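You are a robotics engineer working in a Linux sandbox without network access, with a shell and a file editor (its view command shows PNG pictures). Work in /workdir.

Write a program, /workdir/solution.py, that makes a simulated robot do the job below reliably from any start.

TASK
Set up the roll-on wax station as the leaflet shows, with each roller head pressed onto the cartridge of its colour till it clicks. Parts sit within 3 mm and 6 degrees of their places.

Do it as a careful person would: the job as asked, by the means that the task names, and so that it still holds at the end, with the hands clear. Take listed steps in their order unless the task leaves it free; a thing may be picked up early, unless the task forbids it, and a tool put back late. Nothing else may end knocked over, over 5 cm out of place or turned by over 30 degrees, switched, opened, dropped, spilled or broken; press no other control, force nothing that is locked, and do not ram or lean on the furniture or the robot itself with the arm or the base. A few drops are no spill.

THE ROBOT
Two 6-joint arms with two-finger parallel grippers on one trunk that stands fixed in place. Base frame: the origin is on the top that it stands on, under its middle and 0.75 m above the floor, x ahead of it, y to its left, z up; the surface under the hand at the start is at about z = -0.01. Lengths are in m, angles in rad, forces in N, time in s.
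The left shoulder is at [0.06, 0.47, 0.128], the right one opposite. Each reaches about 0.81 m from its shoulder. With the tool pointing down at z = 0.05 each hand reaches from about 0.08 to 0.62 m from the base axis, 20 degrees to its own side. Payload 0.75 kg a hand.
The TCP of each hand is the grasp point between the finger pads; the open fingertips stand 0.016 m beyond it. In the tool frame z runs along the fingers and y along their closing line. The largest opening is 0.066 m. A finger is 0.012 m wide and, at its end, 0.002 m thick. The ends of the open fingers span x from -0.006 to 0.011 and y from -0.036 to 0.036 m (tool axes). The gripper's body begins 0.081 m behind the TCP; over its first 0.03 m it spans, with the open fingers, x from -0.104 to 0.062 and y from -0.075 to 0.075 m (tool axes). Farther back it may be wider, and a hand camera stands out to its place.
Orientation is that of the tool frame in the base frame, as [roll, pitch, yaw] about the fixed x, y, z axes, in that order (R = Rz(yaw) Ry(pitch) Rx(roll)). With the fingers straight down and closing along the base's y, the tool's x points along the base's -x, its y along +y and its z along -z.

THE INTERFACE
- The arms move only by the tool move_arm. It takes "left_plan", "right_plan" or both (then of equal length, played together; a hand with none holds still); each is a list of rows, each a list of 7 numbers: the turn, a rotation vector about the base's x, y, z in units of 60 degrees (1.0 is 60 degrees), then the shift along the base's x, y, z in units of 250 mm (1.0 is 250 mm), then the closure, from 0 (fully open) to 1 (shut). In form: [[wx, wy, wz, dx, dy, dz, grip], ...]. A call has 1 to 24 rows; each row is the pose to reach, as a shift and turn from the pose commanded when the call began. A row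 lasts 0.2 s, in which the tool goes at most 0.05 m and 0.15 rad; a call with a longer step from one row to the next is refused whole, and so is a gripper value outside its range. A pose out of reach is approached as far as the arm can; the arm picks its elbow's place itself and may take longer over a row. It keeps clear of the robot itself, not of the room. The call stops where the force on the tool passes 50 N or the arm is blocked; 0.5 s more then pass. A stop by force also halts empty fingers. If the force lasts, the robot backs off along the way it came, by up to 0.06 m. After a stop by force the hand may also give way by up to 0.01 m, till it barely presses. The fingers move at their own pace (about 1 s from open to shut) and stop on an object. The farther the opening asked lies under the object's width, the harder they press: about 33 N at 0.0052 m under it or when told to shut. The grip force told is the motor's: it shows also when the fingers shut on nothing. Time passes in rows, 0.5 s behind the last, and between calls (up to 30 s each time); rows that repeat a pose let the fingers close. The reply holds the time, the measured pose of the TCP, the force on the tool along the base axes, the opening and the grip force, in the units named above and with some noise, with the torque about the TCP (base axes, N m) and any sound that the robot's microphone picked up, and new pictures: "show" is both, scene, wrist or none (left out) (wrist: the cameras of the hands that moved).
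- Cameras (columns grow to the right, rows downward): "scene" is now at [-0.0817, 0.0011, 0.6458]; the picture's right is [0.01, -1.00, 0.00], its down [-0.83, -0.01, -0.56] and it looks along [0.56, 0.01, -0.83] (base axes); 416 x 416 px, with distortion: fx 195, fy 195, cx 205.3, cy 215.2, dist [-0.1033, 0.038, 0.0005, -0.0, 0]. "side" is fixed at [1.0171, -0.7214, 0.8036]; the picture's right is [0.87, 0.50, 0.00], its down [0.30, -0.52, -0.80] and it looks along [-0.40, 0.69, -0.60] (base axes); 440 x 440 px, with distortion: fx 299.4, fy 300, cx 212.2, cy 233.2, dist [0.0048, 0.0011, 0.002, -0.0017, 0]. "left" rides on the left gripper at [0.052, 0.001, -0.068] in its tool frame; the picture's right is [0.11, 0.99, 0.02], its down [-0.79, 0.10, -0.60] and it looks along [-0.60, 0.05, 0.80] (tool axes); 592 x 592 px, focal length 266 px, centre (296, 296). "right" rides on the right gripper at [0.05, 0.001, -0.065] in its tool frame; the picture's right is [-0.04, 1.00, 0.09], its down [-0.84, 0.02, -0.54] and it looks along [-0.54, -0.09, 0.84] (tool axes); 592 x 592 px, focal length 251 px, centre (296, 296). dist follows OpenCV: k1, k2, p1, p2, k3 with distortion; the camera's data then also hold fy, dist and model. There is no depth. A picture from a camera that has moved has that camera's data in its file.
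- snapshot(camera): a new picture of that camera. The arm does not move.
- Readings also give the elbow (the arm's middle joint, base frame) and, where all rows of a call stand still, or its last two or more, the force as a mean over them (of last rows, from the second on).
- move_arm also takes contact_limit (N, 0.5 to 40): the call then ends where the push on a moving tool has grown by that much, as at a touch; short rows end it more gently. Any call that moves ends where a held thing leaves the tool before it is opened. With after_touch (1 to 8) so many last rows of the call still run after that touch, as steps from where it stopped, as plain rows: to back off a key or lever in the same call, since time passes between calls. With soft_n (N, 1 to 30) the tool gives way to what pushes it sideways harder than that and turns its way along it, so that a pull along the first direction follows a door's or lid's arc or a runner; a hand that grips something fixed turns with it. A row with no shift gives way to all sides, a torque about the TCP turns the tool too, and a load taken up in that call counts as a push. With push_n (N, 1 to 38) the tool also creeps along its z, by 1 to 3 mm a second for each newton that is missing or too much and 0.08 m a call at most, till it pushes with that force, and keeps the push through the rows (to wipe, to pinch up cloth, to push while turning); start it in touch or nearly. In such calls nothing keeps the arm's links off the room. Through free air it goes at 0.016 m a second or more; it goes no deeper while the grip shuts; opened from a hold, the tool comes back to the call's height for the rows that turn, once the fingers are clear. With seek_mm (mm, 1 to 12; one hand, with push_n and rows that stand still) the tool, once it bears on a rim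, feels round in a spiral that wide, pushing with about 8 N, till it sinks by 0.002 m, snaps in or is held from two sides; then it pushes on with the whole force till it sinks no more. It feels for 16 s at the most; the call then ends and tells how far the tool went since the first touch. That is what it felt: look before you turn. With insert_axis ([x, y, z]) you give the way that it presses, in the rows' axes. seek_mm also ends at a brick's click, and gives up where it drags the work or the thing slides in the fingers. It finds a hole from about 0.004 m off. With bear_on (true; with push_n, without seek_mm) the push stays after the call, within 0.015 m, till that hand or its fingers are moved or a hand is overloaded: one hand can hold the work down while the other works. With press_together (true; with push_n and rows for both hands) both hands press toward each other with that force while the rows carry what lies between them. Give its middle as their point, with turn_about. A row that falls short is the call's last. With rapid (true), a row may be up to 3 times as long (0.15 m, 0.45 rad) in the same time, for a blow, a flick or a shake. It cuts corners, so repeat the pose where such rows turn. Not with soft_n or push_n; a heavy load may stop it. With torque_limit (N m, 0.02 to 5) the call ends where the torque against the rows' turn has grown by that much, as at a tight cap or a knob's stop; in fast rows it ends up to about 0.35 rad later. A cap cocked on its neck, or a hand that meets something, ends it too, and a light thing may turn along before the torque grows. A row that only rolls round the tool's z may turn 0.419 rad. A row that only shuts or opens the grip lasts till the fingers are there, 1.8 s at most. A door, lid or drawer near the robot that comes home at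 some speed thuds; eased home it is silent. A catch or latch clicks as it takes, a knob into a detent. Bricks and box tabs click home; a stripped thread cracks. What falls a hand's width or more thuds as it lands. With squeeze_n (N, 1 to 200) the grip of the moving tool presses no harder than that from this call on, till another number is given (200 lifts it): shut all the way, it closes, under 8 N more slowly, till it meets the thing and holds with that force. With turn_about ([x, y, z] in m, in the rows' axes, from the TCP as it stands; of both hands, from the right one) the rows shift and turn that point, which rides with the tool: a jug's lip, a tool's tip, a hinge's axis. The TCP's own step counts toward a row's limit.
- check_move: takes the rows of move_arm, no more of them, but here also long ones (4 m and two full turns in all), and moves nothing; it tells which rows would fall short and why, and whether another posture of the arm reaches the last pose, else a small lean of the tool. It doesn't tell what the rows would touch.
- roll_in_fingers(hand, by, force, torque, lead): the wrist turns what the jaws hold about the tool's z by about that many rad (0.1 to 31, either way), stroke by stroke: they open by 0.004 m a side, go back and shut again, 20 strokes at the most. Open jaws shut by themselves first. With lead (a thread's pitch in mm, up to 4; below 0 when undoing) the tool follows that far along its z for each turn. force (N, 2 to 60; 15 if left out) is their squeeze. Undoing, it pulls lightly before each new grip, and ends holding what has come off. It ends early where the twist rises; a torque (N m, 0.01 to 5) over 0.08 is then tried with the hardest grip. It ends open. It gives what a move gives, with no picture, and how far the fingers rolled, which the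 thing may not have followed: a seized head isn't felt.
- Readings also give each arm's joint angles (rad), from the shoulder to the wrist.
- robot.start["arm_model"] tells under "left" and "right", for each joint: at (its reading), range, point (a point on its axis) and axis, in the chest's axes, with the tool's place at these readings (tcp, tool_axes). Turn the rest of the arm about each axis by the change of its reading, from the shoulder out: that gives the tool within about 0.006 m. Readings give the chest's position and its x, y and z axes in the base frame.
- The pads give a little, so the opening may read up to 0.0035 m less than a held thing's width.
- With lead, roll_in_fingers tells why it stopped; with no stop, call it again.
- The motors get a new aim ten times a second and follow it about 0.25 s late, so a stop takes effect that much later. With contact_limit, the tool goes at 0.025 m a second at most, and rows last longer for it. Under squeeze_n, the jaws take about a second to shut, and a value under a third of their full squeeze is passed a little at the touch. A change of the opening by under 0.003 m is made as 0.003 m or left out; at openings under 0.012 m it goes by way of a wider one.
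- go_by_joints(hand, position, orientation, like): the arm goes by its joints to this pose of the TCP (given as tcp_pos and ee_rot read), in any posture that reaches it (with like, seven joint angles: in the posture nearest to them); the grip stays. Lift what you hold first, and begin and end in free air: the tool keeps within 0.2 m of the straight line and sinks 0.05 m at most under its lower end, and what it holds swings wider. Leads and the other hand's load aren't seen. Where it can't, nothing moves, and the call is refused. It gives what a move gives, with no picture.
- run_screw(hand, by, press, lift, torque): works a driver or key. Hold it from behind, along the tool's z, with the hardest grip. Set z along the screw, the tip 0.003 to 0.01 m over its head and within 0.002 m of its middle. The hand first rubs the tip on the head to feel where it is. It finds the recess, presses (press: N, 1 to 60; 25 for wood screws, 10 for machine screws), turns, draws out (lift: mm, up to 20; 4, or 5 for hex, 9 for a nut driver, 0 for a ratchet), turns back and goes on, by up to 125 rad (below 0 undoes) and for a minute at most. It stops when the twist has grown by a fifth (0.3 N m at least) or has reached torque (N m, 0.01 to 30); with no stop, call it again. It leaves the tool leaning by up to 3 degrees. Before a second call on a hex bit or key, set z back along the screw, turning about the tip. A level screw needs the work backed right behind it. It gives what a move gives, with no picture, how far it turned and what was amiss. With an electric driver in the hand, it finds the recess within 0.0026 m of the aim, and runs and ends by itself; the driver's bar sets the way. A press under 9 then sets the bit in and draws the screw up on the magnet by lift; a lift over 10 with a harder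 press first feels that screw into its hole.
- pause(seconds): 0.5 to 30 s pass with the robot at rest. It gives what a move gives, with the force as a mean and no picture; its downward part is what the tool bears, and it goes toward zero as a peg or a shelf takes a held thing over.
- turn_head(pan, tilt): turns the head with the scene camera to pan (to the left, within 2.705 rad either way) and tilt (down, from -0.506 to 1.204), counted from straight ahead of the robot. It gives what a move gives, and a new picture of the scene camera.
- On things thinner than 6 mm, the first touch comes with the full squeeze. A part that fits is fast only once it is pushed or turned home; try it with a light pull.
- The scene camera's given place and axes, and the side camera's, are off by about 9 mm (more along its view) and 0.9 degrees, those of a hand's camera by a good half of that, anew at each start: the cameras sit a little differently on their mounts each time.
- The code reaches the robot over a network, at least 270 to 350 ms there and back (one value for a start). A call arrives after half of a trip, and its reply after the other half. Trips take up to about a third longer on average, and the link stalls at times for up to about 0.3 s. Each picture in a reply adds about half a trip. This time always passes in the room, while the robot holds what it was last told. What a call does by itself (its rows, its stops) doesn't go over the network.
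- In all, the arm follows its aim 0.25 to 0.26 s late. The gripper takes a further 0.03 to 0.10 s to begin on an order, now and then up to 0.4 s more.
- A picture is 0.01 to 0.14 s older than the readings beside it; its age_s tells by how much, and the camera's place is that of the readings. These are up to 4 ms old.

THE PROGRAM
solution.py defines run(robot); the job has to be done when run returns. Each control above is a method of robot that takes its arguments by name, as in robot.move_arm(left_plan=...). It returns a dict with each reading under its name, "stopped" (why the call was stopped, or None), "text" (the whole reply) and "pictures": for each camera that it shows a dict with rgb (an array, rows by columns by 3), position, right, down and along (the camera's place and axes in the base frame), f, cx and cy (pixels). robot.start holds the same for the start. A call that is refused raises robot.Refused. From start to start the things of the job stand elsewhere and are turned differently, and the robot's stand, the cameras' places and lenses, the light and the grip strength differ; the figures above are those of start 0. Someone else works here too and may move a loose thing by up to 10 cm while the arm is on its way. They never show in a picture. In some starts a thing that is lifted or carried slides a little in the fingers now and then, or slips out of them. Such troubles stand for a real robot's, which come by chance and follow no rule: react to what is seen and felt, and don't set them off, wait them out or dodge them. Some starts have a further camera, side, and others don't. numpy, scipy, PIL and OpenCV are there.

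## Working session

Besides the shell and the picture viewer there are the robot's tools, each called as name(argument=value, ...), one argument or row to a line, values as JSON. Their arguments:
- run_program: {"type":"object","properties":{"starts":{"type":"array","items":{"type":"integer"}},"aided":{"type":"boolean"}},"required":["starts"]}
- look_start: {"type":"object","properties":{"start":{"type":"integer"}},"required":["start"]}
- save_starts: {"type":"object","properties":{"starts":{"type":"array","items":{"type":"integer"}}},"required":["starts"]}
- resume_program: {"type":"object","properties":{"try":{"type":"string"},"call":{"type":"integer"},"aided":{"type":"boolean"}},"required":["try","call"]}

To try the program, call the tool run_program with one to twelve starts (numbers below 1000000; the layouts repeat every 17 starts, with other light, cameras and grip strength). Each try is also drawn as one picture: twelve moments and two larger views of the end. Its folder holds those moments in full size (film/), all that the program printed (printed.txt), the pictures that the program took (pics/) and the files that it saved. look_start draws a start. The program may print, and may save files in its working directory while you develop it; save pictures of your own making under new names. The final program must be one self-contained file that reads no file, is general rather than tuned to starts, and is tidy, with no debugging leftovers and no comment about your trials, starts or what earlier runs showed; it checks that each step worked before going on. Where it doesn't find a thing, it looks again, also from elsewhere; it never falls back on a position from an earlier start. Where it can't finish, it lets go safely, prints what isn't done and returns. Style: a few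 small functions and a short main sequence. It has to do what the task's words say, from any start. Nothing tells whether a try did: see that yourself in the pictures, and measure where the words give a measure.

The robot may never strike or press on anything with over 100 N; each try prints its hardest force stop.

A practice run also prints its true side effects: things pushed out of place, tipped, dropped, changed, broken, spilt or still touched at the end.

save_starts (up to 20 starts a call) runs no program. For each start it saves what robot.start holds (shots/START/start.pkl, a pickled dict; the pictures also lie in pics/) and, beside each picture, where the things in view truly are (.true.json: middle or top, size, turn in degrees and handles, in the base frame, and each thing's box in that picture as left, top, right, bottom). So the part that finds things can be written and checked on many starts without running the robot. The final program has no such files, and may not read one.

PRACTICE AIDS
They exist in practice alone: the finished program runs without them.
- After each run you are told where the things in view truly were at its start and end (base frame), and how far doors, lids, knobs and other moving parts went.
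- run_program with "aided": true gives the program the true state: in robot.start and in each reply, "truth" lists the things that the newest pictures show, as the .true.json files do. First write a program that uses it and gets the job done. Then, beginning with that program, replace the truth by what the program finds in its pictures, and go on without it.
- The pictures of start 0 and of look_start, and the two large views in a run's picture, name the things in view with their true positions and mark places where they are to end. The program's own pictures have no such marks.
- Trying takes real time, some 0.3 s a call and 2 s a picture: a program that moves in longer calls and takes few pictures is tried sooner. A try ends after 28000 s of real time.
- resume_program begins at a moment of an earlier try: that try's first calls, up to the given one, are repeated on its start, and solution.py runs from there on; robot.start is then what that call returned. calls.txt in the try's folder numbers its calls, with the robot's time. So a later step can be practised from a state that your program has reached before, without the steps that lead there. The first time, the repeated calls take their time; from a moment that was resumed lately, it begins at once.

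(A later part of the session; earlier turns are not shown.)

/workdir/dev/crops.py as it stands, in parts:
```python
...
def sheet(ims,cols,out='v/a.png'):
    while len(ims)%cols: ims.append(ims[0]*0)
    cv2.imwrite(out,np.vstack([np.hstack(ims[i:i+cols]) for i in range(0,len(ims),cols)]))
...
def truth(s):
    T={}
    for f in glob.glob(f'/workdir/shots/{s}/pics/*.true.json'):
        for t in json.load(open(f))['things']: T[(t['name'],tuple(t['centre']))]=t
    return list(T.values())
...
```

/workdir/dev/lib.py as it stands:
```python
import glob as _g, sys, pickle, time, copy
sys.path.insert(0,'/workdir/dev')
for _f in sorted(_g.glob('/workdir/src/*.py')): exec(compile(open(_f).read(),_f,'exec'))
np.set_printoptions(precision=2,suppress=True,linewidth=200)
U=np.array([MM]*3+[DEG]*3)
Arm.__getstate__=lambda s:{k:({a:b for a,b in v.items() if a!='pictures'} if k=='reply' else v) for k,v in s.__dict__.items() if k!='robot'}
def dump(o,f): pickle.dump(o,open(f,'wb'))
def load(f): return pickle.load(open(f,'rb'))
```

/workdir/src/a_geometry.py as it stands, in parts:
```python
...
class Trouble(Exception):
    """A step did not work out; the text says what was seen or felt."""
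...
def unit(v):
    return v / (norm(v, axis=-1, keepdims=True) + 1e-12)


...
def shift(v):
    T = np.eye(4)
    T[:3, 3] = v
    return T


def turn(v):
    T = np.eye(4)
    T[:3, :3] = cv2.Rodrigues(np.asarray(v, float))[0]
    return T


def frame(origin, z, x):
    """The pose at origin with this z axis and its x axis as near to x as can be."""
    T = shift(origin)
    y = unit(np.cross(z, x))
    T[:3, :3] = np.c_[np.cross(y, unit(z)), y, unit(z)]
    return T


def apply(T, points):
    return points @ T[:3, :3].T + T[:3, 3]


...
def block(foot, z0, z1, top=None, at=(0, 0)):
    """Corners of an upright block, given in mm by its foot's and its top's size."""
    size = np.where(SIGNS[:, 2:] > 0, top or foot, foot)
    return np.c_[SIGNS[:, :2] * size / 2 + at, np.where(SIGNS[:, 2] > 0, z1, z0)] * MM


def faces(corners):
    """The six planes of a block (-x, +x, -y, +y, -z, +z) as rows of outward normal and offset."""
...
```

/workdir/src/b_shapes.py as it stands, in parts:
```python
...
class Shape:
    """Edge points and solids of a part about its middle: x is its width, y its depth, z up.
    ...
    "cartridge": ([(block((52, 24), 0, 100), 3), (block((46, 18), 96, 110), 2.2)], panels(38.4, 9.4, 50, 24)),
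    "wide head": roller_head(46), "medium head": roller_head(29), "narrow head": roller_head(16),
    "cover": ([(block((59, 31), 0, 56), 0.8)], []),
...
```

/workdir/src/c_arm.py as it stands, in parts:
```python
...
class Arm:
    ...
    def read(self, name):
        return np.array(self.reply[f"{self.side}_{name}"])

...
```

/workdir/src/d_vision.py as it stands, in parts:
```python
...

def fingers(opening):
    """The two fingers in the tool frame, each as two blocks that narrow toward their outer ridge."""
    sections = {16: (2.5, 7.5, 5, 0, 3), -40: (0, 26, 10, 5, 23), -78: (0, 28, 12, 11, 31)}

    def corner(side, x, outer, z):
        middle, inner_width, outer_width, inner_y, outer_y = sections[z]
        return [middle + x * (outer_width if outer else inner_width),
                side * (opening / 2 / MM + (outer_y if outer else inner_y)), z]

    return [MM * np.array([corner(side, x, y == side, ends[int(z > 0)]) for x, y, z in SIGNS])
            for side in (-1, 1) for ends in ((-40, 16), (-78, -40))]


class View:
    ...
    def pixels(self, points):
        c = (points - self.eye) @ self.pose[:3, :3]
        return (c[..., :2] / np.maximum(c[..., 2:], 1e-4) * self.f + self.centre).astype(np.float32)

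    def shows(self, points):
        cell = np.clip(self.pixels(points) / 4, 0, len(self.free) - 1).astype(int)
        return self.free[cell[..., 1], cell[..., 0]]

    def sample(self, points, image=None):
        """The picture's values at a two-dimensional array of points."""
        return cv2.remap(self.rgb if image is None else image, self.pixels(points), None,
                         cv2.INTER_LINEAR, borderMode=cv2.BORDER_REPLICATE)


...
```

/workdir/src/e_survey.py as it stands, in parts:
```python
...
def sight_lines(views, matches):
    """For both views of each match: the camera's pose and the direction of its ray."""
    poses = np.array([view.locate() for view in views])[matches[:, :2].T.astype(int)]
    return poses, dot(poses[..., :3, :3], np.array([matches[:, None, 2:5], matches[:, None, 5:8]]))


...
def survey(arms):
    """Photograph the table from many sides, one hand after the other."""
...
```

run_program(
  starts=[0,1,2,3,4,5,6,7,8],
)

```text
start 0: the program ran to its end; ended at 124 s after 61 calls; force stops 0; side effects: none; picture: runs/007_start0/film.png
truly, at the start (base frame, m): wax strip carton middle [0.298, 0.307, 0.045], turned 95.0 degrees; roll-on warmer middle [0.398, 0.446, 0.038], turned 159.0 degrees; honey wax cartridge middle [0.521, -0.344, 0.05], turned 42.0 degrees; roller cover middle [0.347, 0.213, 0.024], turned 130.0 degrees; roll-on warmer middle [0.493, 0.251, 0.045], turned -163.0 degrees; rose wax cartridge middle [0.474, 0.105, 0.05], turned -60.0 degrees; roller cover middle [0.197, 0.351, 0.022], turned 127.0 degrees; roll-on warmer middle [0.482, 0.03, 0.045], turned 54.0 degrees; aloe wax cartridge middle [0.632, -0.398, 0.002], turned 81.0 degrees; roller cover middle [0.285,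 -0.002, 0.024], turned 7.0 degrees; wide roller head middle [0.329, -0.439, 0.001], turned -172.0 degrees; medium roller head middle [0.361, -0.357, 0.014], turned 95.0 degrees; narrow roller head middle [0.369, -0.194, 0.014], turned 78.0 degrees; wax warmer dock middle [0.381, -0.014, 0.017], turned -85.0 degrees; wax kit board middle [0.381, -0.014, 0.001], turned -85.0 degrees
truly, at the end (base frame, m): wax strip carton middle [0.298, 0.307, 0.045], turned 95.0 degrees; roll-on warmer middle [0.398, 0.446, 0.038], turned 159.0 degrees; honey wax cartridge middle [0.521, -0.344, 0.05], turned 42.0 degrees; roller cover middle [0.347, 0.213, 0.024], turned 130.0 degrees; roll-on warmer middle [0.493, 0.251, 0.045], turned -163.0 degrees; rose wax cartridge middle [0.474, 0.105, 0.05], turned -60.0 degrees; roller cover middle [0.197, 0.351, 0.022], turned 127.0 degrees; roll-on warmer middle [0.482, 0.03, 0.045], turned 54.0 degrees; aloe wax cartridge middle [0.632, -0.398, 0.002], turned 81.0 degrees; roller cover middle [0.285, -0.002, 0.024], turned 7.0 degrees; wide roller head middle [0.329, -0.439, 0.001], turned -172.0 degrees; medium roller head middle [0.361, -0.357, 0.014], turned 95.0 degrees; narrow roller head middle [0.369, -0.194, 0.014], turned 78.0 degrees
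3189 116 12 3

start 1: the program ran to its end; ended at 124 s after 61 calls; force stops 0; side effects: none; picture: runs/007_start1/film.png
truly, at the start (base frame, m): wax strip carton middle [0.265, 0.322, 0.051], turned 95.0 degrees; roll-on warmer middle [0.448, 0.442, 0.044], turned 30.0 degrees; honey wax cartridge middle [0.481, -0.145, 0.056], turned 64.0 degrees; roller cover middle [0.308, 0.227, 0.03], turned 55.0 degrees; roll-on warmer middle [0.456, 0.341, 0.051], turned -30.0 degrees; rose wax cartridge middle [0.492, -0.293, 0.056], turned 21.0 degrees; roller cover middle [0.197, 0.383, 0.03], turned -100.0 degrees; roll-on warmer middle [0.423, 0.234, 0.051], turned -81.0 degrees; aloe wax cartridge middle [0.598, -0.335, 0.007], turned -58.0 degrees; roller cover middle [0.256, -0.009, 0.03], turned 120.0 degrees; wide roller head middle [0.336, -0.332, 0.019], turned 85.0 degrees; medium roller head middle [0.326, -0.268, 0.019], turned 95.0 degrees; narrow roller head middle [0.327, -0.191, 0.019], turned 99.0 degrees; wax warmer dock middle [0.351, -0.002, 0.023], turned -85.0 degrees; wax kit board middle [0.351, -0.002, 0.006], turned -85.0 degrees; wax station leaflet middle [0.62, 0.01, 0.128], turned -86.0 degrees
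truly, at the end (base frame, m): wax strip carton middle [0.265, 0.322, 0.051], turned 95.0 degrees; roll-on warmer middle [0.448, 0.442, 0.044], turned 30.0 degrees; honey wax cartridge middle [0.481, -0.145, 0.056], turned 64.0 degrees; roller cover middle [0.308, 0.227, 0.03], turned 55.0 degrees; roll-on warmer middle [0.456, 0.341, 0.051], turned -30.0 degrees; rose wax cartridge middle [0.492, -0.293, 0.056], turned 21.0 degrees; roller cover middle [0.197, 0.383, 0.03], turned -100.0 degrees; roll-on warmer middle [0.423, 0.234, 0.051], turned -81.0 degrees; aloe wax cartridge middle [0.598, -0.335, 0.007], turned -58.0 degrees; roller cover middle [0.256, -0.009, 0.03], turned 120.0 degrees; wide roller head middle [0.336, -0.332, 0.019], turned 85.0 degrees; medium roller head middle [0.326, -0.268, 0.019], turned 95.0 degrees; narrow roller head middle [0.327, -0.191, 0.019], turned 99.0 degrees
2987 113 8 1

start 2: the program ran to its end; ended at 127 s after 61 calls; force stops 0; side effects: none; picture: runs/007_start2/film.png
truly, at the start (base frame, m): wax strip carton middle [0.259, 0.255, 0.05], turned 94.0 degrees; roll-on warmer middle [0.319, 0.373, 0.042], turned -162.0 degrees; honey wax cartridge middle [0.396, -0.481, 0.047], turned -168.0 degrees; roller cover middle [0.288, 0.159, 0.03], turned 94.0 degrees; roll-on warmer middle [0.417, 0.381, 0.042], turned -33.0 degrees; rose wax cartridge middle [0.437, -0.18, 0.055], turned -29.0 degrees; roller cover middle [0.224, 0.155, 0.03], turned -86.0 degrees; roll-on warmer middle [0.439, 0.102, 0.05], turned -91.0 degrees; aloe wax cartridge middle [0.512, -0.356, 0.047], turned 114.0 degrees; roller cover middle [0.136, 0.0, 0.022], turned -19.0 degrees; wide roller head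 middle [0.313, -0.325, 0.019], turned 86.0 degrees; medium roller head middle [0.237, -0.495, 0.007], turned 158.0 degrees; narrow roller head middle [0.299, -0.239, 0.019], turned 87.0 degrees; wax warmer dock middle [0.335, -0.06, 0.022], turned -86.0 degrees; wax kit board middle [0.335, -0.06, 0.006], turned -86.0 degrees; wax station leaflet middle [0.605, -0.09, 0.129], turned -88.0 degrees
truly, at the end (base frame, m): wax strip carton middle [0.259, 0.255, 0.05], turned 94.0 degrees; roll-on warmer middle [0.319, 0.373, 0.042], turned -162.0 degrees; honey wax cartridge middle [0.396, -0.481, 0.047], turned -168.0 degrees; roller cover middle [0.288, 0.159, 0.03], turned 94.0 degrees; roll-on warmer middle [0.417, 0.381, 0.042], turned -33.0 degrees; rose wax cartridge middle [0.437, -0.18, 0.055], turned -29.0 degrees; roller cover middle [0.224, 0.155, 0.03], turned -86.0 degrees; roll-on warmer middle [0.439, 0.102, 0.05], turned -91.0 degrees; aloe wax cartridge middle [0.512, -0.356, 0.047], turned 114.0 degrees; roller cover middle [0.136, 0.0, 0.022], turned -19.0 degrees; wide roller head middle [0.313, -0.325, 0.019], turned 86.0 degrees; medium roller head middle [0.237, -0.495, 0.007], turned 158.0 degrees; narrow roller head middle [0.299, -0.239, 0.019], turned 87.0 degrees
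3899 116 10 2

start 3: the program ran to its end; ended at 125 s after 61 calls; force stops 0; side effects: none; picture: runs/007_start3/film.png
truly, at the start (base frame, m): wax strip carton middle [0.351, 0.395, 0.053], turned 83.0 degrees; roll-on warmer middle [0.46, -0.321, 0.053], turned -44.0 degrees; honey wax cartridge middle [0.532, 0.441, 0.058], turned 73.0 degrees; roller cover middle [0.382, 0.284, 0.031], turned -20.0 degrees; roll-on warmer middle [0.544, 0.309, 0.053], turned 34.0 degrees; rose wax cartridge middle [0.415, -0.148, 0.058], turned 83.0 degrees; roller cover middle [0.294, 0.297, 0.031], turned -97.0 degrees; roll-on warmer middle [0.497, 0.128, 0.053], turned 26.0 degrees; aloe wax cartridge middle [0.332, -0.313, 0.058], turned 73.0 degrees; roller cover middle [0.255, -0.009, 0.031], turned 12.0 degrees; wide roller head middle [0.286, -0.217, 0.02], turned -97.0 degrees; medium roller head middle [0.276, -0.301, 0.02], turned -97.0 degrees; narrow roller head middle [0.321, -0.127, 0.02], turned -96.0 degrees; wax warmer dock middle [0.368, 0.048, 0.024], turned -97.0 degrees; wax kit board middle [0.368, 0.048, 0.007], turned -97.0 degrees; wax station leaflet middle [0.63, -0.053, 0.128], turned -96.0 degrees
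truly, at the end (base frame, m): wax strip carton middle [0.351, 0.395, 0.053], turned 83.0 degrees; roll-on warmer middle [0.46, -0.321, 0.053], turned -44.0 degrees; honey wax cartridge middle [0.532, 0.441, 0.058], turned 73.0 degrees; roller cover middle [0.382, 0.284, 0.031], turned -20.0 degrees; roll-on warmer middle [0.544, 0.309, 0.053], turned 34.0 degrees; rose wax cartridge middle [0.415, -0.148, 0.058], turned 83.0 degrees; roller cover middle [0.294, 0.297, 0.031], turned -97.0 degrees; roll-on warmer middle [0.497, 0.128, 0.053], turned 26.0 degrees; aloe wax cartridge middle [0.332, -0.313, 0.058], turned 73.0 degrees; roller cover middle [0.255, -0.009, 0.031], turned 12.0 degrees; wide roller head middle [0.286, -0.217, 0.02], turned -97.0 degrees; medium roller head middle [0.276, -0.301, 0.02], turned -97.0 degrees; narrow roller head middle [0.321, -0.127, 0.02], turned -96.0 degrees
4599 119 13 1

start 4: the program ran to its end; ended at 126 s after 61 calls; force stops 0; side effects: none; picture: runs/007_start4/film.png
truly, at the start (base frame, m): wax strip carton middle [0.226, 0.309, 0.053], turned 96.0 degrees; roll-on warmer middle [0.366, 0.364, 0.053], turned 173.0 degrees; honey wax cartridge middle [0.361, -0.366, 0.058], turned 135.0 degrees; roller cover middle [0.276, 0.211, 0.031], turned 96.0 degrees; roll-on warmer middle [0.405, 0.292, 0.053], turned 174.0 degrees; rose wax cartridge middle [0.435, -0.059, 0.058], turned -26.0 degrees; roller cover middle [0.138, 0.353, 0.031], turned -9.0 degrees; roll-on warmer middle [0.412, 0.032, 0.053], turned 100.0 degrees; aloe wax cartridge middle [0.485, -0.282, 0.058], turned 131.0 degrees; roller cover middle [0.14, -0.106, 0.012], turned 123.0 degrees; wide roller head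 middle [0.319, -0.284, 0.02], turned 103.0 degrees; medium roller head middle [0.295, -0.22, 0.02], turned -85.0 degrees; narrow roller head middle [0.313, -0.378, 0.02], turned -81.0 degrees; wax station leaflet middle [0.582, 0.011, 0.129], turned -83.0 degrees; wax warmer dock middle [0.32, -0.018, 0.024], turned -84.0 degrees; wax kit board middle [0.32, -0.018, 0.007], turned -84.0 degrees
truly, at the end (base frame, m): wax strip carton middle [0.226, 0.309, 0.053], turned 96.0 degrees; roll-on warmer middle [0.366, 0.364, 0.053], turned 173.0 degrees; honey wax cartridge middle [0.361, -0.366, 0.058], turned 135.0 degrees; roller cover middle [0.276, 0.211, 0.031], turned 96.0 degrees; roll-on warmer middle [0.405, 0.292, 0.053], turned 174.0 degrees; rose wax cartridge middle [0.435, -0.059, 0.058], turned -26.0 degrees; roller cover middle [0.138, 0.353, 0.031], turned -9.0 degrees; roll-on warmer middle [0.412, 0.032, 0.053], turned 100.0 degrees; aloe wax cartridge middle [0.485, -0.282, 0.058], turned 131.0 degrees; roller cover middle [0.14, -0.106, 0.012], turned 123.0 degrees; wide roller head middle [0.319, -0.284, 0.02], turned 103.0 degrees; medium roller head middle [0.295, -0.22, 0.02], turned -85.0 degrees; narrow roller head middle [0.313, -0.378, 0.02], turned -81.0 degrees
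3206 118 19 1

start 5: the program ran to its end; ended at 120 s after 61 calls; force stops 0; side effects: none; picture: runs/007_start5/film.png
truly, at the start (base frame, m): wax strip carton middle [0.29, 0.247, 0.046], turned -92.0 degrees; roll-on warmer middle [0.328, 0.356, 0.038], turned -144.0 degrees; honey wax cartridge middle [0.446, -0.168, 0.05], turned -165.0 degrees; roller cover middle [0.316, 0.105, 0.025], turned -122.0 degrees; roll-on warmer middle [0.479, 0.191, 0.046], turned -63.0 degrees; rose wax cartridge middle [0.313, -0.425, 0.05], turned -168.0 degrees; roller cover middle [0.243, 0.148, 0.025], turned -92.0 degrees; roll-on warmer middle [0.441, -0.019, 0.046], turned 144.0 degrees; aloe wax cartridge middle [0.552, -0.471, 0.002], turned -88.0 degrees; roller cover middle [0.12, -0.115, 0.017], turned 25.0 degrees; wide roller head middle [0.287, -0.354, 0.014], turned 89.0 degrees; medium roller head middle [0.207, -0.52, 0.001], turned 86.0 degrees; narrow roller head middle [0.294, -0.272, 0.014], turned 73.0 degrees; wax warmer dock middle [0.334, -0.085, 0.017], turned -92.0 degrees; wax kit board middle [0.334, -0.085, 0.001], turned -92.0 degrees; wax station leaflet middle [0.605, -0.108, 0.123], turned -92.0 degrees
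truly, at the end (base frame, m): wax strip carton middle [0.29, 0.247, 0.046], turned -92.0 degrees; roll-on warmer middle [0.328, 0.356, 0.038], turned -144.0 degrees; honey wax cartridge middle [0.446, -0.168, 0.05], turned -165.0 degrees; roller cover middle [0.316, 0.105, 0.025], turned -122.0 degrees; roll-on warmer middle [0.479, 0.191, 0.046], turned -63.0 degrees; rose wax cartridge middle [0.313, -0.425, 0.05], turned -168.0 degrees; roller cover middle [0.243, 0.148, 0.025], turned -92.0 degrees; roll-on warmer middle [0.441, -0.019, 0.046], turned 144.0 degrees; aloe wax cartridge middle [0.552, -0.471, 0.002], turned -88.0 degrees; roller cover middle [0.12, -0.115, 0.017], turned 25.0 degrees; wide roller head middle [0.287, -0.354, 0.014], turned 89.0 degrees; medium roller head middle [0.207, -0.52, 0.001], turned 86.0 degrees; narrow roller head middle [0.294, -0.272, 0.014], turned 73.0 degrees
3445 111 20 2

start 6: the program ran to its end; ended at 124 s after 61 calls; force stops 0; side effects: none; picture: runs/007_start6/film.png
truly, at the start (base frame, m): wax strip carton middle [0.293, 0.255, 0.051], turned 89.0 degrees; roll-on warmer middle [0.382, 0.309, 0.051], turned 129.0 degrees; honey wax cartridge middle [0.34, -0.355, 0.056], turned -84.0 degrees; roller cover middle [0.32, 0.152, 0.03], turned 81.0 degrees; roll-on warmer middle [0.399, 0.252, 0.051], turned -150.0 degrees; rose wax cartridge middle [0.443, -0.073, 0.056], turned 100.0 degrees; roller cover middle [0.25, 0.158, 0.03], turned -91.0 degrees; roll-on warmer middle [0.382, 0.135, 0.051], turned -1.0 degrees; aloe wax cartridge middle [0.451, -0.322, 0.056], turned 88.0 degrees; roller cover middle [0.136, -0.101, 0.023], turned 140.0 degrees; wide roller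 head middle [0.264, -0.491, 0.007], turned -8.0 degrees; medium roller head middle [0.297, -0.379, 0.02], turned 86.0 degrees; narrow roller head middle [0.311, -0.239, 0.02], turned 89.0 degrees; wax warmer dock middle [0.345, -0.067, 0.023], turned -91.0 degrees; wax kit board middle [0.345, -0.067, 0.007], turned -91.0 degrees; wax station leaflet middle [0.61, -0.065, 0.129], turned -91.0 degrees
truly, at the end (base frame, m): wax strip carton middle [0.293, 0.255, 0.051], turned 89.0 degrees; roll-on warmer middle [0.382, 0.309, 0.051], turned 129.0 degrees; honey wax cartridge middle [0.34, -0.355, 0.056], turned -84.0 degrees; roller cover middle [0.32, 0.152, 0.03], turned 81.0 degrees; roll-on warmer middle [0.399, 0.252, 0.051], turned -150.0 degrees; rose wax cartridge middle [0.443, -0.073, 0.056], turned 100.0 degrees; roller cover middle [0.25, 0.158, 0.03], turned -91.0 degrees; roll-on warmer middle [0.382, 0.135, 0.051], turned -1.0 degrees; aloe wax cartridge middle [0.451, -0.322, 0.056], turned 88.0 degrees; roller cover middle [0.136, -0.101, 0.023], turned 140.0 degrees; wide roller head middle [0.264, -0.491, 0.007], turned -8.0 degrees; medium roller head middle [0.297, -0.379, 0.02], turned 86.0 degrees; narrow roller head middle [0.311, -0.239, 0.02], turned 89.0 degrees
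4335 118 20 1

start 7: the program ran to its end; ended at 125 s after 61 calls; force stops 0; side effects: none; picture: runs/007_start7/film.png
truly, at the start (base frame, m): wax strip carton middle [0.324, 0.302, 0.05], turned 88.0 degrees; roll-on warmer middle [0.528, 0.253, 0.05], turned 101.0 degrees; honey wax cartridge middle [0.492, -0.431, 0.055], turned 95.0 degrees; roller cover middle [0.361, 0.189, 0.029], turned -91.0 degrees; roll-on warmer middle [0.446, 0.278, 0.05], turned 57.0 degrees; rose wax cartridge middle [0.485, -0.229, 0.055], turned -127.0 degrees; roller cover middle [0.262, 0.355, 0.029], turned -14.0 degrees; roll-on warmer middle [0.514, 0.05, 0.05], turned 87.0 degrees; aloe wax cartridge middle [0.492, -0.356, 0.055], turned -145.0 degrees; roller cover middle [0.147, 0.062, 0.021], turned -171.0 degrees; wide roller head middle [0.317, -0.306, 0.017], turned 88.0 degrees; medium roller head middle [0.322, -0.231, 0.017], turned -87.0 degrees; narrow roller head middle [0.323, -0.381, 0.017], turned -108.0 degrees; wax warmer dock middle [0.374, -0.038, 0.021], turned -92.0 degrees; wax kit board middle [0.374, -0.038, 0.004], turned -92.0 degrees; wax station leaflet middle [0.643, -0.046, 0.126], turned -92.0 degrees
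truly, at the end (base frame, m): wax strip carton middle [0.324, 0.302, 0.05], turned 88.0 degrees; roll-on warmer middle [0.528, 0.253, 0.05], turned 101.0 degrees; honey wax cartridge middle [0.492, -0.431, 0.055], turned 95.0 degrees; roller cover middle [0.361, 0.189, 0.029], turned -91.0 degrees; roll-on warmer middle [0.446, 0.278, 0.05], turned 57.0 degrees; rose wax cartridge middle [0.485, -0.229, 0.055], turned -127.0 degrees; roller cover middle [0.262, 0.355, 0.029], turned -14.0 degrees; roll-on warmer middle [0.514, 0.05, 0.05], turned 87.0 degrees; aloe wax cartridge middle [0.492, -0.356, 0.055], turned -145.0 degrees; roller cover middle [0.147, 0.062, 0.021], turned -171.0 degrees; wide roller head middle [0.317, -0.306, 0.017], turned 88.0 degrees; medium roller head middle [0.322, -0.231, 0.017], turned -87.0 degrees; narrow roller head middle [0.323, -0.381, 0.017], turned -108.0 degrees
2885 117 16 1

start 8: the program ran to its end; ended at 123 s after 61 calls; force stops 0; side effects: none; picture: runs/007_start8/film.png
truly, at the start (base frame, m): wax strip carton middle [0.25, 0.296, 0.053], turned 96.0 degrees; roll-on warmer middle [0.418, 0.406, 0.05], turned -110.0 degrees; honey wax cartridge middle [0.482, -0.161, 0.058], turned -130.0 degrees; roller cover middle [0.286, 0.21, 0.032], turned 93.0 degrees; roll-on warmer middle [0.54, 0.271, 0.015], turned -117.0 degrees; rose wax cartridge middle [0.4, -0.375, 0.058], turned -105.0 degrees; roller cover middle [0.217, 0.19, 0.032], turned -84.0 degrees; roll-on warmer middle [0.45, -0.016, 0.053], turned -109.0 degrees; aloe wax cartridge middle [0.52, -0.404, 0.058], turned 31.0 degrees; roller cover middle [0.215, -0.094, 0.032], turned 96.0 degrees; wide roller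 head middle [0.334, -0.455, 0.009], turned -177.0 degrees; medium roller head middle [0.326, -0.221, 0.021], turned 106.0 degrees; narrow roller head middle [0.33, -0.4, 0.021], turned 91.0 degrees; wax warmer dock middle [0.341, -0.032, 0.024], turned -84.0 degrees; wax kit board middle [0.341, -0.032, 0.007], turned -84.0 degrees; wax station leaflet middle [0.609, -0.006, 0.129], turned -84.0 degrees
truly, at the end (base frame, m): wax strip carton middle [0.25, 0.296, 0.053], turned 96.0 degrees; roll-on warmer middle [0.418, 0.406, 0.05], turned -110.0 degrees; honey wax cartridge middle [0.482, -0.161, 0.058], turned -130.0 degrees; roller cover middle [0.286, 0.21, 0.032], turned 93.0 degrees; roll-on warmer middle [0.54, 0.271, 0.015], turned -117.0 degrees; rose wax cartridge middle [0.4, -0.375, 0.058], turned -105.0 degrees; roller cover middle [0.217, 0.19, 0.032], turned -84.0 degrees; roll-on warmer middle [0.45, -0.016, 0.053], turned -109.0 degrees; aloe wax cartridge middle [0.52, -0.404, 0.058], turned 31.0 degrees; roller cover middle [0.215, -0.094, 0.032], turned 96.0 degrees; wide roller head middle [0.334, -0.455, 0.009], turned -177.0 degrees; medium roller head middle [0.326, -0.221, 0.021], turned 106.0 degrees; narrow roller head middle [0.33, -0.4, 0.021], turned 91.0 degrees
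2729 117 15 1
```

```bash
cd /workdir && cat > /tmp/a.py <<'E'
import sys; sys.path.insert(0,'/workdir/dev')
from lib import *
import crops
ims=[]
for s in range(9):
    arms,views,M,sc=load(f'runs/007_start{s}/survey.pkl')
    o=[]
    for v in (views[9],views[23]):
        b=cv2.GaussianBlur(v.rgb.astype(np.float32),(0,0),1.0);dx,dy=[cv2.Sobel(b,-1,*k) for k in((1,0),(0,1))];n=np.median(np.hypot(dx,dy).max(2)[::4,::4][v.free]);o+=[n,np.median(v.rgb[::4,::4][v.free],0)]
        e=cv2.Canny((dx*8).astype(np.int16),(dy*8).astype(np.int16),8*n*1.8,8*n*3,L2gradient=True)
        if s in(1,4,7) and v is views[9]: ims.append((v.rgb[::-1,::-1,::-1],np.dstack([e,e,np.maximum(e,cv2.resize((~v.free).astype(np.uint8)*90,(592,592)))])[::-1,::-1]))
    print(s,*o)
crops.sheet([cv2.resize(i[k],(500,500),interpolation=cv2.INTER_AREA) for k in(0,1) for i in ims],3)
E
python3 /tmp/a.py
```

```text
0 9.111525 [141. 145. 145.] 9.799154 [133. 128. 130.]
1 7.115567 [147. 159. 165.] 9.22038 [144. 153. 159.]
2 9.296074 [151. 148. 165.] 8.894238 [161. 159. 158.]
3 8.437698 [220. 200. 196.] 10.524855 [188. 201. 192.]
4 10.114018 [179. 172. 169.] 12.091558 [188. 185. 184.]
5 6.6553326 [152. 159. 149.] 13.958746 [145. 142. 153.]
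6 10.482862 [175. 171. 157.] 8.699778 [146. 145. 151.]
7 7.556538 [204. 183. 189.] 12.861744 [192. 205. 204.]
8 7.0686646 [171. 183. 166.] 9.112175 [166. 170. 166.]
```

View /workdir/v/a.png

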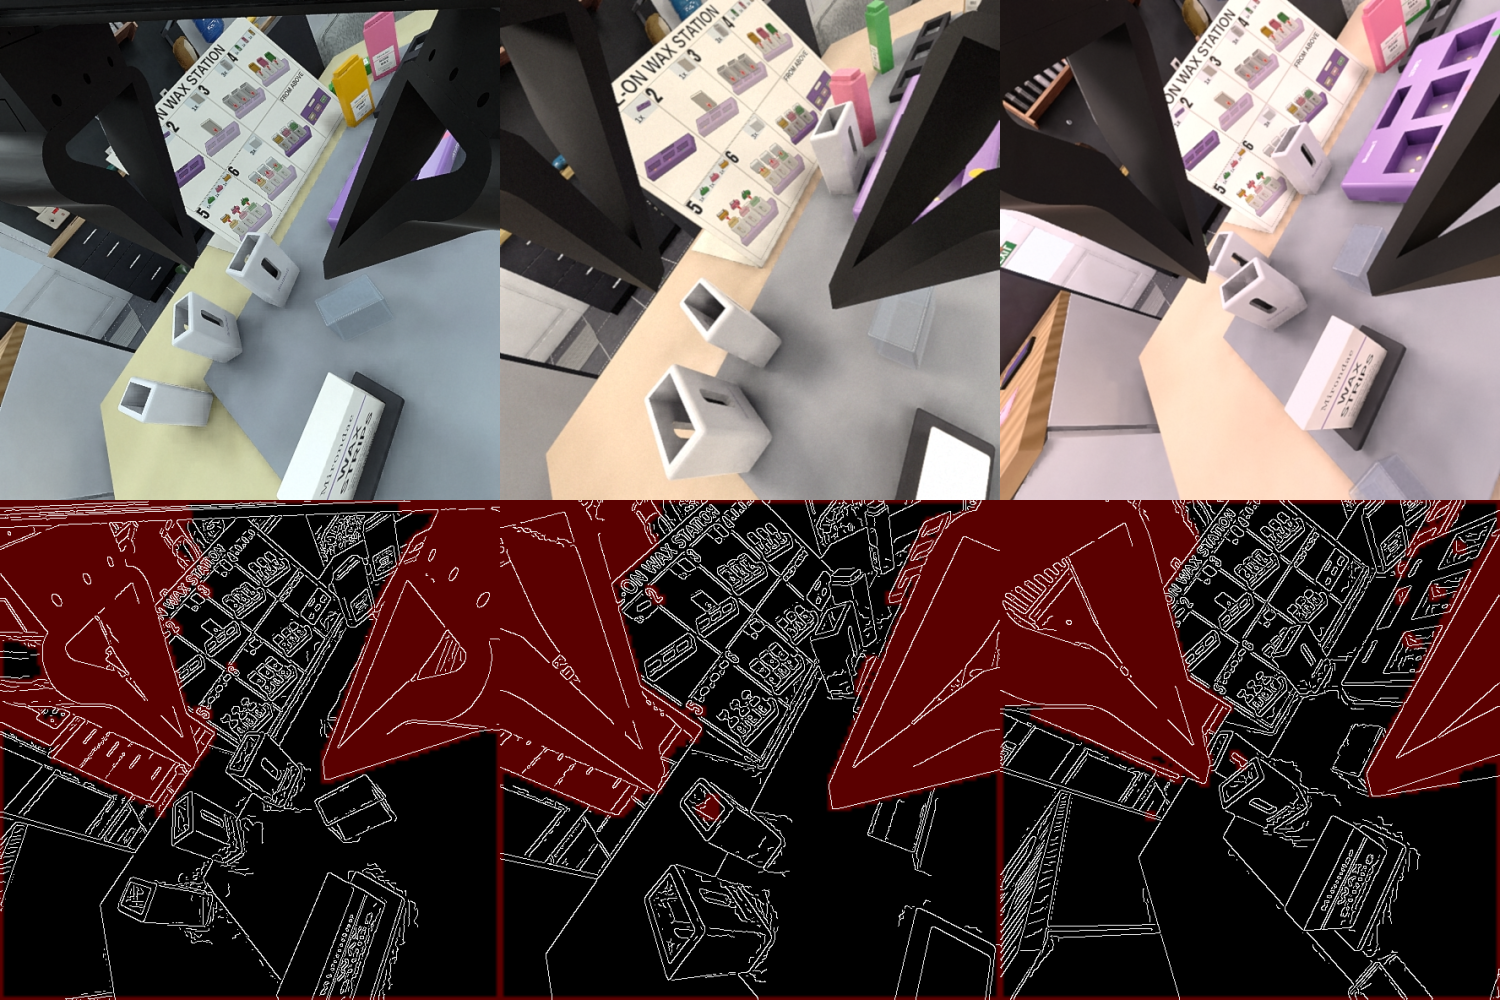

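```bash
cd /workdir && python3 - <<'E'
s=open('src/d_vision.py').read()
s=s.replace('''    def sample(self, points, image=None):''','''    def tinted(self, colour):
        """Mask of the pixels that have one of the kit's colours."""
        low, high, saturation = HUES[colour]
        return cv2.inRange(cv2.cvtColor(self.rgb, cv2.COLOR_RGB2HSV), (low, saturation, 35), (high, 255, 255))

    def edges(self, colour):
        """How near each pixel is to a sharp edge; with a colour, to one that borders on it."""
        image = self.rgb.astype(np.float32)
        sharp = 8 * (cv2.GaussianBlur(image, (0, 0), 1) - cv2.GaussianBlur(image, (0, 0), 3))
        dx, dy = (cv2.Sobel(sharp, cv2.CV_32F, *order) for order in ((1, 0), (0, 1)))
        grain = np.median(np.hypot(dx, dy)[::4, ::4].max(2)[self.free])
        lines = cv2.Canny(dx.astype(np.int16), dy.astype(np.int16), 1.7 * grain, 2.7 * grain, L2gradient=True)
        smooth = cv2.GaussianBlur(self.rgb, (0, 0), 1)
        lines &= cv2.dilate(cv2.Canny(smooth, 0.2 * grain, 0.2 * grain, L2gradient=True), np.ones((2, 2)))
        if colour:
            lines &= cv2.dilate(self.tinted(colour), np.ones((7, 7)))
        return np.uint8(255 * np.exp(-np.minimum(cv2.distanceTransform(~lines, cv2.DIST_L2, 3), 20) ** 2 / 10))

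    def sample(self, points, image=None):''').replace('''def fingers(''','''HUES = {"purple": (124, 151, 60), "yellow": (14, 32, 140), "pink": (157, 179, 75), "green": (45, 80, 85)}


def fingers(''')
open('src/d_vision.py','w').write(s)
E
cat > src/f_scene.py <<'E'


# ---------------------------------------------------------------- finding the things

HEAD_OF = {"yellow": "wide head", "pink": "medium head", "green": "narrow head"}
BOARD, VOXEL = 7.5 * MM, 3.75 * MM
AREA = np.array([[0.0, -0.68], [0.78, 0.68]])


class Part:
    def __init__(self, model, scale, colour=None):
        self.kind, self.colour, self.scale = model.split()[-1], colour, scale
        self.name = f"{colour} {self.kind}" if colour else self.kind
        self.shape = Shape(*MODELS[model], scale)
        self.pose, self.since, self.fitted = None, 0, False      # since: first view that shows it as it lies

    def solids(self):
        return [] if self.pose is None else [faces(apply(self.pose, c)) for c in self.shape.blocks]


def agreement(views, images, points, known=()):
    """The images' mean (0 to 1) at a plane or volume of points, over the views that show each
    point against none of the known blocks."""
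    sums = 0
    for view, image in zip(views, images):
        weight = cv2.resize(view.free.astype(np.uint8), image.shape[::-1], interpolation=cv2.INTER_NEAREST)
        for corners in known:
            ahead = corners[(corners - view.eye) @ view.pose[:3, 2] > 0.02]
            if len(ahead) > 2:
                cv2.fillConvexPoly(weight, cv2.convexHull(view.pixels(ahead).astype(np.int32)), 0)
        weight = cv2.erode(weight, np.ones((7, 7)))
        sums = sums + view.sample(points.reshape(len(points), -1, 3), np.dstack([image * weight, weight])).astype(np.float32)
    return (sums[..., 0] / 255 / (sums[..., 1] + 1.5)).reshape(points.shape[:-1])


def lattice(area, heights):
    return np.stack(np.meshgrid(*(np.arange(*ends, VOXEL) for ends in area.T), heights, indexing="ij"), -1)


def find_dock(views):
    """The purple dock, and with it the scale of the kit."""
    plane = lattice(AREA, [0.03])[:, :, 0]
    purple = np.uint8(agreement(views, [view.tinted("purple") for view in views], plane) > 0.55)
    outlines = cv2.findContours(purple, cv2.RETR_EXTERNAL, cv2.CHAIN_APPROX_SIMPLE)[0]
    if not outlines:
        raise Trouble("the dock is not in sight")
    a, b, c, _ = cv2.boxPoints(cv2.minAreaRect(max(outlines, key=cv2.contourArea)))[:, ::-1] * VOXEL + AREA[0]
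    length = max(a - b, c - b, key=norm)
    pose, scale = frame([*(a + c) / 2, 0.02], Z, [*length * -np.sign(length[1]), 0]), 0.96
    for step, reaches in ((0.03, (12, 12, 8, 4, 2)), (0.012, (3, 2)), (0.005, (2, 1)), (0.002, (1, 1))):
        trials = [(s, *fit(Shape(*MODELS["dock"], s), pose, views, (), reaches)) for s in scale + step * np.arange(-2, 3)]
        scale, pose, found, count = max(trials, key=lambda t: t[2].sum() / t[3].sum())
    if found.sum() < 0.4 * count.sum():
        raise Trouble("the purple thing in sight does not look like the dock")
    dock = Part("dock", scale)
    dock.pose = pose
    return dock


def find_leaflet(views, matches, table):
    """A wedge round the leaflet, from the printed features that rise above the table behind the dock."""
    poses, rays = sight_lines(views, matches)
    eyes, rays = poses[..., :3, 3], unit(rays)
    normal, span = np.cross(*rays), eyes[1] - eyes[0]
    points = eyes[0] + rays[0] * (dot(np.cross(span, rays[1]), normal) / (dot(normal, normal) + 1e-12))[:, None]
    points = apply(inv(table), points[(norm(normal, axis=1) > 0.1) & (abs(dot(span, unit(normal))) < 2 * MM)])
    points = points[(abs(points - [0, 0.25, 0.18]) < [0.5, 0.13, 0.16]).all(1)]
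    if len(points) < 20:
        raise Trouble("the leaflet is not in sight")
    a, b, c = np.random.default_rng(0).choice(points, (3, 200))
    normals = unit(np.cross(b - a, c - a))
    near = (abs(points @ normals.T - dot(a, normals)) < 3 * MM) & (abs(normals[:, 1]) > 0.5)
    on = points[near[:, near.sum(0).argmax()]]
    skew, lean, foot = np.linalg.lstsq(np.c_[on[:, 0], on[:, 2], np.ones(len(on))], on[:, 1])[0]
    left, right = np.percentile(on[:, 0], [0.5, 99.5])
    height, middle = on[:, 2].max() + 0.02, (left + right) / 2
    width = max(right - left, 0.84 - (right - left)) / MM
    stand = table @ frame([middle, foot + skew * middle + lean * height, 0], Z, [1, skew, 0])
    return apply(stand, block((width, 2 * abs(lean) * height / MM + 10), 0, height / MM, (width, 10)))


def resting_turns(kind):
    """The ways a part can stand or lie on a flat top, then those in which it can lean on something."""
    leans = [(0, 0), (90, 0), (0, 90), (180, 0)] + [(109, 0)] * (kind == "head")
    level = [turn(Z * yaw * DEG) @ turn(X * a * DEG) @ turn(Y * b * DEG)
             for a, b in leans + [(11, 0), (0, 10)] for yaw in range(0, 360 if a % 180 or b else 180, 9)]
    tipped = [turn(Z * yaw * DEG) @ turn(X * tilt * DEG) @ turn(Z * spin * DEG) for tilt in range(12, 130, 12)
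              for spin in range(0, 180, 30 if tilt < 30 else 15) for yaw in range(0, 360, 12)]
    return level, tipped


def guesses(shape, turns, volume, origin, count):
    """The poses, turned in one of these ways, at which a shape best matches a volume of edge evidence."""
    seeds = np.argwhere(cv2.dilate(np.uint8(cv2.blur(volume[:, :, 4:].max(2), (3, 3)) > 0.33), np.ones((11, 11))))
    seeds = np.vstack([np.c_[seeds, np.full(len(seeds), level)] for level in (0, 2)])
    padded = np.pad(volume, 20)
    strides, found = np.array(padded.strides) // padded.itemsize, []
    surface = shape.points + shape.radius * unit(shape.face_a + shape.face_b)
    for R in turns if len(seeds) else ():
        rest = shift(-Z * apply(R, shape.corners)[:, 2].min()) @ R
        facing = np.maximum(shape.face_a @ R[2, :3], shape.face_b @ R[2, :3]) > -0.3
        cells = np.round(apply(rest, surface[facing]) / VOXEL).astype(int) @ strides
        at, best = (seeds + 20) @ strides, seeds
        for some, keep in ((cells[::5], 150), (cells, 3)):
            scores = padded.take(at + some[:, None]).mean(0)
            top = np.argpartition(-scores, min(keep, len(at) - 1))[:keep]
            at, best, scores = at[top], best[top], scores[top]
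        found += [(score, shift(origin + seed * VOXEL) @ rest) for score, seed in zip(scores, best)]
    picked = []
    for _, T in sorted(found, key=lambda pair: -pair[0]):
        if len(picked) < count and not any(
                norm(T[:3, 3] - P[:3, 3]) < 0.012 and min(T[:3, 2] @ P[:3, 2], abs(T[:3, 0] @ P[:3, 0])) > 0.93 for P in picked):
            picked.append(T)
    return picked


class Scene:
    """What is known of the table, and all the pictures that it is known from."""

    def __init__(self, arms, views, matches):
        self.arms, self.views, self.dock = arms, views, find_dock(views)
        scale = self.dock.scale
        self.table = self.dock.pose @ shift(-Z * (20 * MM * scale + BOARD))
        board = self.table @ shift(Z * BOARD)
        self.tops = [apply(self.table, block((3000, 3000), -200, 0)), apply(board, block((840, 300), -50, 0) * scale)]
        self.racks = [apply(board, block(size, 0, 14, at=at) * scale)
                      for size, at in (((262, 44), (273, 70)), ((96, 40), (-349, -60)))]
        self.leaflet = find_leaflet(views, matches, self.table)
        self.parts = ([Part("carton", scale)] + [Part("cartridge", scale, colour) for colour in HEAD_OF]
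                      + [Part(head, scale, colour) for colour, head in HEAD_OF.items()]
                      + [Part(kind, scale) for kind in ("warmer", "cover") for _ in range(3)])

    def standing(self, but=None):
        return [part for part in [self.dock] + self.parts if part.pose is not None and part is not but]

    def opaque(self, but):
        return ([faces(c) for c in self.racks + [self.leaflet]]
                + [solid for part in self.standing(but) if part.kind != "cover" for solid in part.solids()])

    def fit(self, part, pose, views, **options):
        """Fit a part in the nearest views that show it: its pose, and what share of its outline is there."""
        solids, middle = self.opaque(part), pose[:3, 3]
        near = sorted(views, key=lambda v: norm(v.eye - middle) / (0.05 + v.shows(apply(pose, part.shape.corners)).mean()))
        pose, found, count = fit(part.shape, pose, near[:10], solids, **options)
        return pose, found.sum() / (count.sum() + 20)

    def search(self, parts, views, area=AREA):
        """Look for parts that are all alike, anywhere in an area and turned in any way."""
        first, grid = parts[0], lattice(area, self.table[2, 3] + VOXEL * np.arange(33))
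        known = self.racks + [self.leaflet] + [apply(p.pose, p.shape.corners) for p in self.standing()]
        volume = agreement(views, [view.edges(first.colour) for view in views], grid, known)
        self.volume = volume
        for turns in resting_turns(first.kind):
            if all(part.pose is not None for part in parts):
                break
            fits = [self.fit(first, T, views) for T in guesses(first.shape, turns, volume, grid[0, 0, 0], 12 * len(parts))]
            self.fits = sorted(fits, key=lambda pair: -pair[1])
            for pose, share in self.fits:
                missing = [part for part in parts if part.pose is None]
                if missing and share > 0.3 and all(norm(pose[:3, 3] - p.pose[:3, 3]) > 0.035 for p in self.standing()):
                    missing[0].pose, missing[0].share = pose, share
E
cat > dev/det.py <<'E'
from lib import *
import crops
NAME={'honey':'yellow','rose':'pink','aloe':'green','wide':'yellow','medium':'pink','narrow':'green'}
def tname(t):
    w=t['name'].split();return (NAME[w[0]]+' ' if w[0] in NAME else '')+w[-1]
def compare(sc,tr,verbose=True):
    d=[t for t in tr if tname(t)=='dock'][0];G=shift(d['centre'])@inv(shift(sc.dock.pose[:3,3]));o=[]
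    for p in sc.parts:
        if p.pose is None: o.append(f'{p.name} MISSING');continue
        T=G@p.pose;c=[t for t in tr if tname(t)==p.name]
        if not c: continue
        t=min(c,key=lambda t:norm(t['centre']-T[:3,3]));e=norm(t['centre']-T[:3,3])/MM;tl=np.arccos(T[2,2].clip(-1,1))/DEG-t['tilt']
        o.append(f'{p.kind[:2]}{getattr(p,"share",0)*100:.0f}'+(f' [{p.name} {e:.0f}mm tilt {tl+t["tilt"]:.0f} vs {t["tilt"]}]' if e>4.5 or abs(tl)>3 else ''))
    return ' '.join(o)
if __name__=='__main__':
  for run in sys.argv[1:]:
    s=int(run.split('start')[1]);arms,views,M,_=load(f'/workdir/runs/{run}/survey.pkl');t=time.time();sc=Scene(arms,views,M);t1=time.time();tr=crops.truth(s);ims=[]
    for name,g in itertools.groupby(sc.parts,lambda p:p.name):
        sc.search(list(g),views)
        if name in('carton','warmer','cover','pink cartridge'): ims.append(cv2.resize(np.uint8(255*sc.volume[::-1,::-1,4:].max(2)),None,fx=2,fy=2))
    crops.sheet(ims,2,f'/workdir/v/vol{s}.png')
    print(s,f'{t1-t:.0f}s {time.time()-t1:.0f}s scale {sc.dock.scale:.3f}',[round(t['size'][0]/.84,3) for t in tr if 'board' in t['name']],'leaflet',[(sc.leaflet.mean(0)-t['centre'])/MM for t in tr if 'leaf' in t['name']],np.ptp(apply(inv(sc.table),sc.leaflet),axis=0),'\n  ',compare(sc,tr),flush=True)
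    sc.volume=None;dump(sc,f'/workdir/runs/{run}/scene.pkl')
E
cd dev; export OMP_NUM_THREADS=1; python3 det.py 007_start{0,1,2,3,4} > /tmp/o1 2>&1 & python3 det.py 007_start{5,6,7,8} > /tmp/o2 2>&1; wait; cat /tmp/o1 /tmp/o2
```

```text
0 1s 32s scale 0.939 [0.945] leaflet [] [0.44 0.33 0.28] 
   ca37 [carton 987mm tilt 90 vs 0] ca85 ca73 ca84 he72 he76 he73 wa89 wa85 wa39 [warmer 677mm tilt 91 vs 0] co69 co33 [cover 669mm tilt 89 vs 0] co32 [cover 733mm tilt 10 vs 0]
1 1s 66s scale 0.945 [0.957] leaflet [array([70.14, -1.52, 13.23])] [0.45 0.34 0.28] 
   ca37 [carton 1014mm tilt 89 vs 0] ca79 ca82 ca82 [green cartridge 5mm tilt 90 vs 90] he56 [yellow head 7mm tilt 165 vs 0] he75 he74 wa82 wa36 [warmer 869mm tilt 176 vs 0] warmer MISSING co67 [cover 4mm tilt 180 vs 0] co67 co54 [cover 3mm tilt 179 vs 0]
2 1s 30s scale 0.914 [0.925] leaflet [array([62.07,  4.16,  2.85])] [0.46 0.34 0.28] 
   ca43 [carton 205mm tilt 2 vs 0] ca86 ca80 ca85 he76 he70 he71 wa86 wa82 wa37 [warmer 802mm tilt 90 vs 0] co70 co60 [cover 1mm tilt 179 vs 0] co43 [cover 789mm tilt 17 vs 0]
3 1s 33s scale 0.979 [0.993] leaflet [array([64.78, -5.11, 10.83])] [0.46 0.34 0.28] 
   ca42 [carton 1073mm tilt 89 vs 0] ca76 ca74 ca79 he73 he74 he74 wa34 [warmer 306mm tilt 86 vs 0] wa34 [warmer 320mm tilt 86 vs 0] wa31 [warmer 335mm tilt 13 vs 0] co60 [cover 0mm tilt 180 vs 0] co58 [cover 2mm tilt 180 vs 0] co48 [cover 2mm tilt 179 vs 0]
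4 1s 32s scale 0.960 [0.97] leaflet [array([61.58,  5.59,  9.96])] [0.45 0.33 0.28] 
   ca41 [carton 1061mm tilt 89 vs 0] ca85 ca76 ca89 he81 he78 he77 wa84 wa40 [warmer 687mm tilt 2 vs 0] wa32 [warmer 668mm tilt 3 vs 0] co79 co69 co41 [cover 751mm tilt 95 vs 90]
5 1s 32s scale 0.942 [0.955] leaflet [array([54.13, -1.4 ,  7.31])] [0.45 0.33 0.28] 
   ca37 [carton 970mm tilt 89 vs 0] ca81 ca80 ca84 he67 [yellow head 1mm tilt 4 vs 0] he68 he71 wa81 wa81 wa39 [warmer 658mm tilt 92 vs 0] co73 [cover 1mm tilt 180 vs 0] co55 [cover 2mm tilt 179 vs 0] co54 [cover 2mm tilt 180 vs 0]
6 1s 32s scale 0.923 [0.933] leaflet [array([59.14,  1.7 ,  4.79])] [0.45 0.34 0.28] 
   ca49 [carton 499mm tilt 2 vs 0] ca83 ca82 ca82 he74 he74 he71 wa86 wa84 wa74 co70 [cover 1mm tilt 180 vs 0] co36 [cover 744mm tilt 9 vs 0] co35 [cover 776mm tilt 84 vs 0]
7 1s 34s scale 0.970 [0.981] leaflet [array([61.5 ,  0.97,  4.07])] [0.45 0.33 0.28] 
   ca41 [carton 980mm tilt 90 vs 0] ca76 ca76 ca87 he65 [yellow head 1mm tilt 5 vs 0] he75 he77 wa85 wa75 wa43 [warmer 705mm tilt 12 vs 0] co77 [cover 1mm tilt 180 vs 0] co65 [cover 1mm tilt 179 vs 0] co61
Traceback (most recent call last):
  File "/workdir/dev/det.py", line 17, in <module>
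    s=int(run.split('start')[1]);arms,views,M,_=load(f'/workdir/runs/{run}/survey.pkl');t=time.time();sc=Scene(arms,views,M);t1=time.time();tr=crops.truth(s);ims=[]
                                                                                                         ~~~~~^^^^^^^^^^^^^^
  File "/workdir/src/f_scene.py", line 121, in __init__
    self.arms, self.views, self.dock = arms, views, find_dock(views)
                                                    ~~~~~~~~~^^^^^^^
  File "/workdir/src/f_scene.py", line 54, in find_dock
    raise Trouble("the purple thing in sight does not look like the dock")
lib.Trouble: the purple thing in sight does not look like the dock
```

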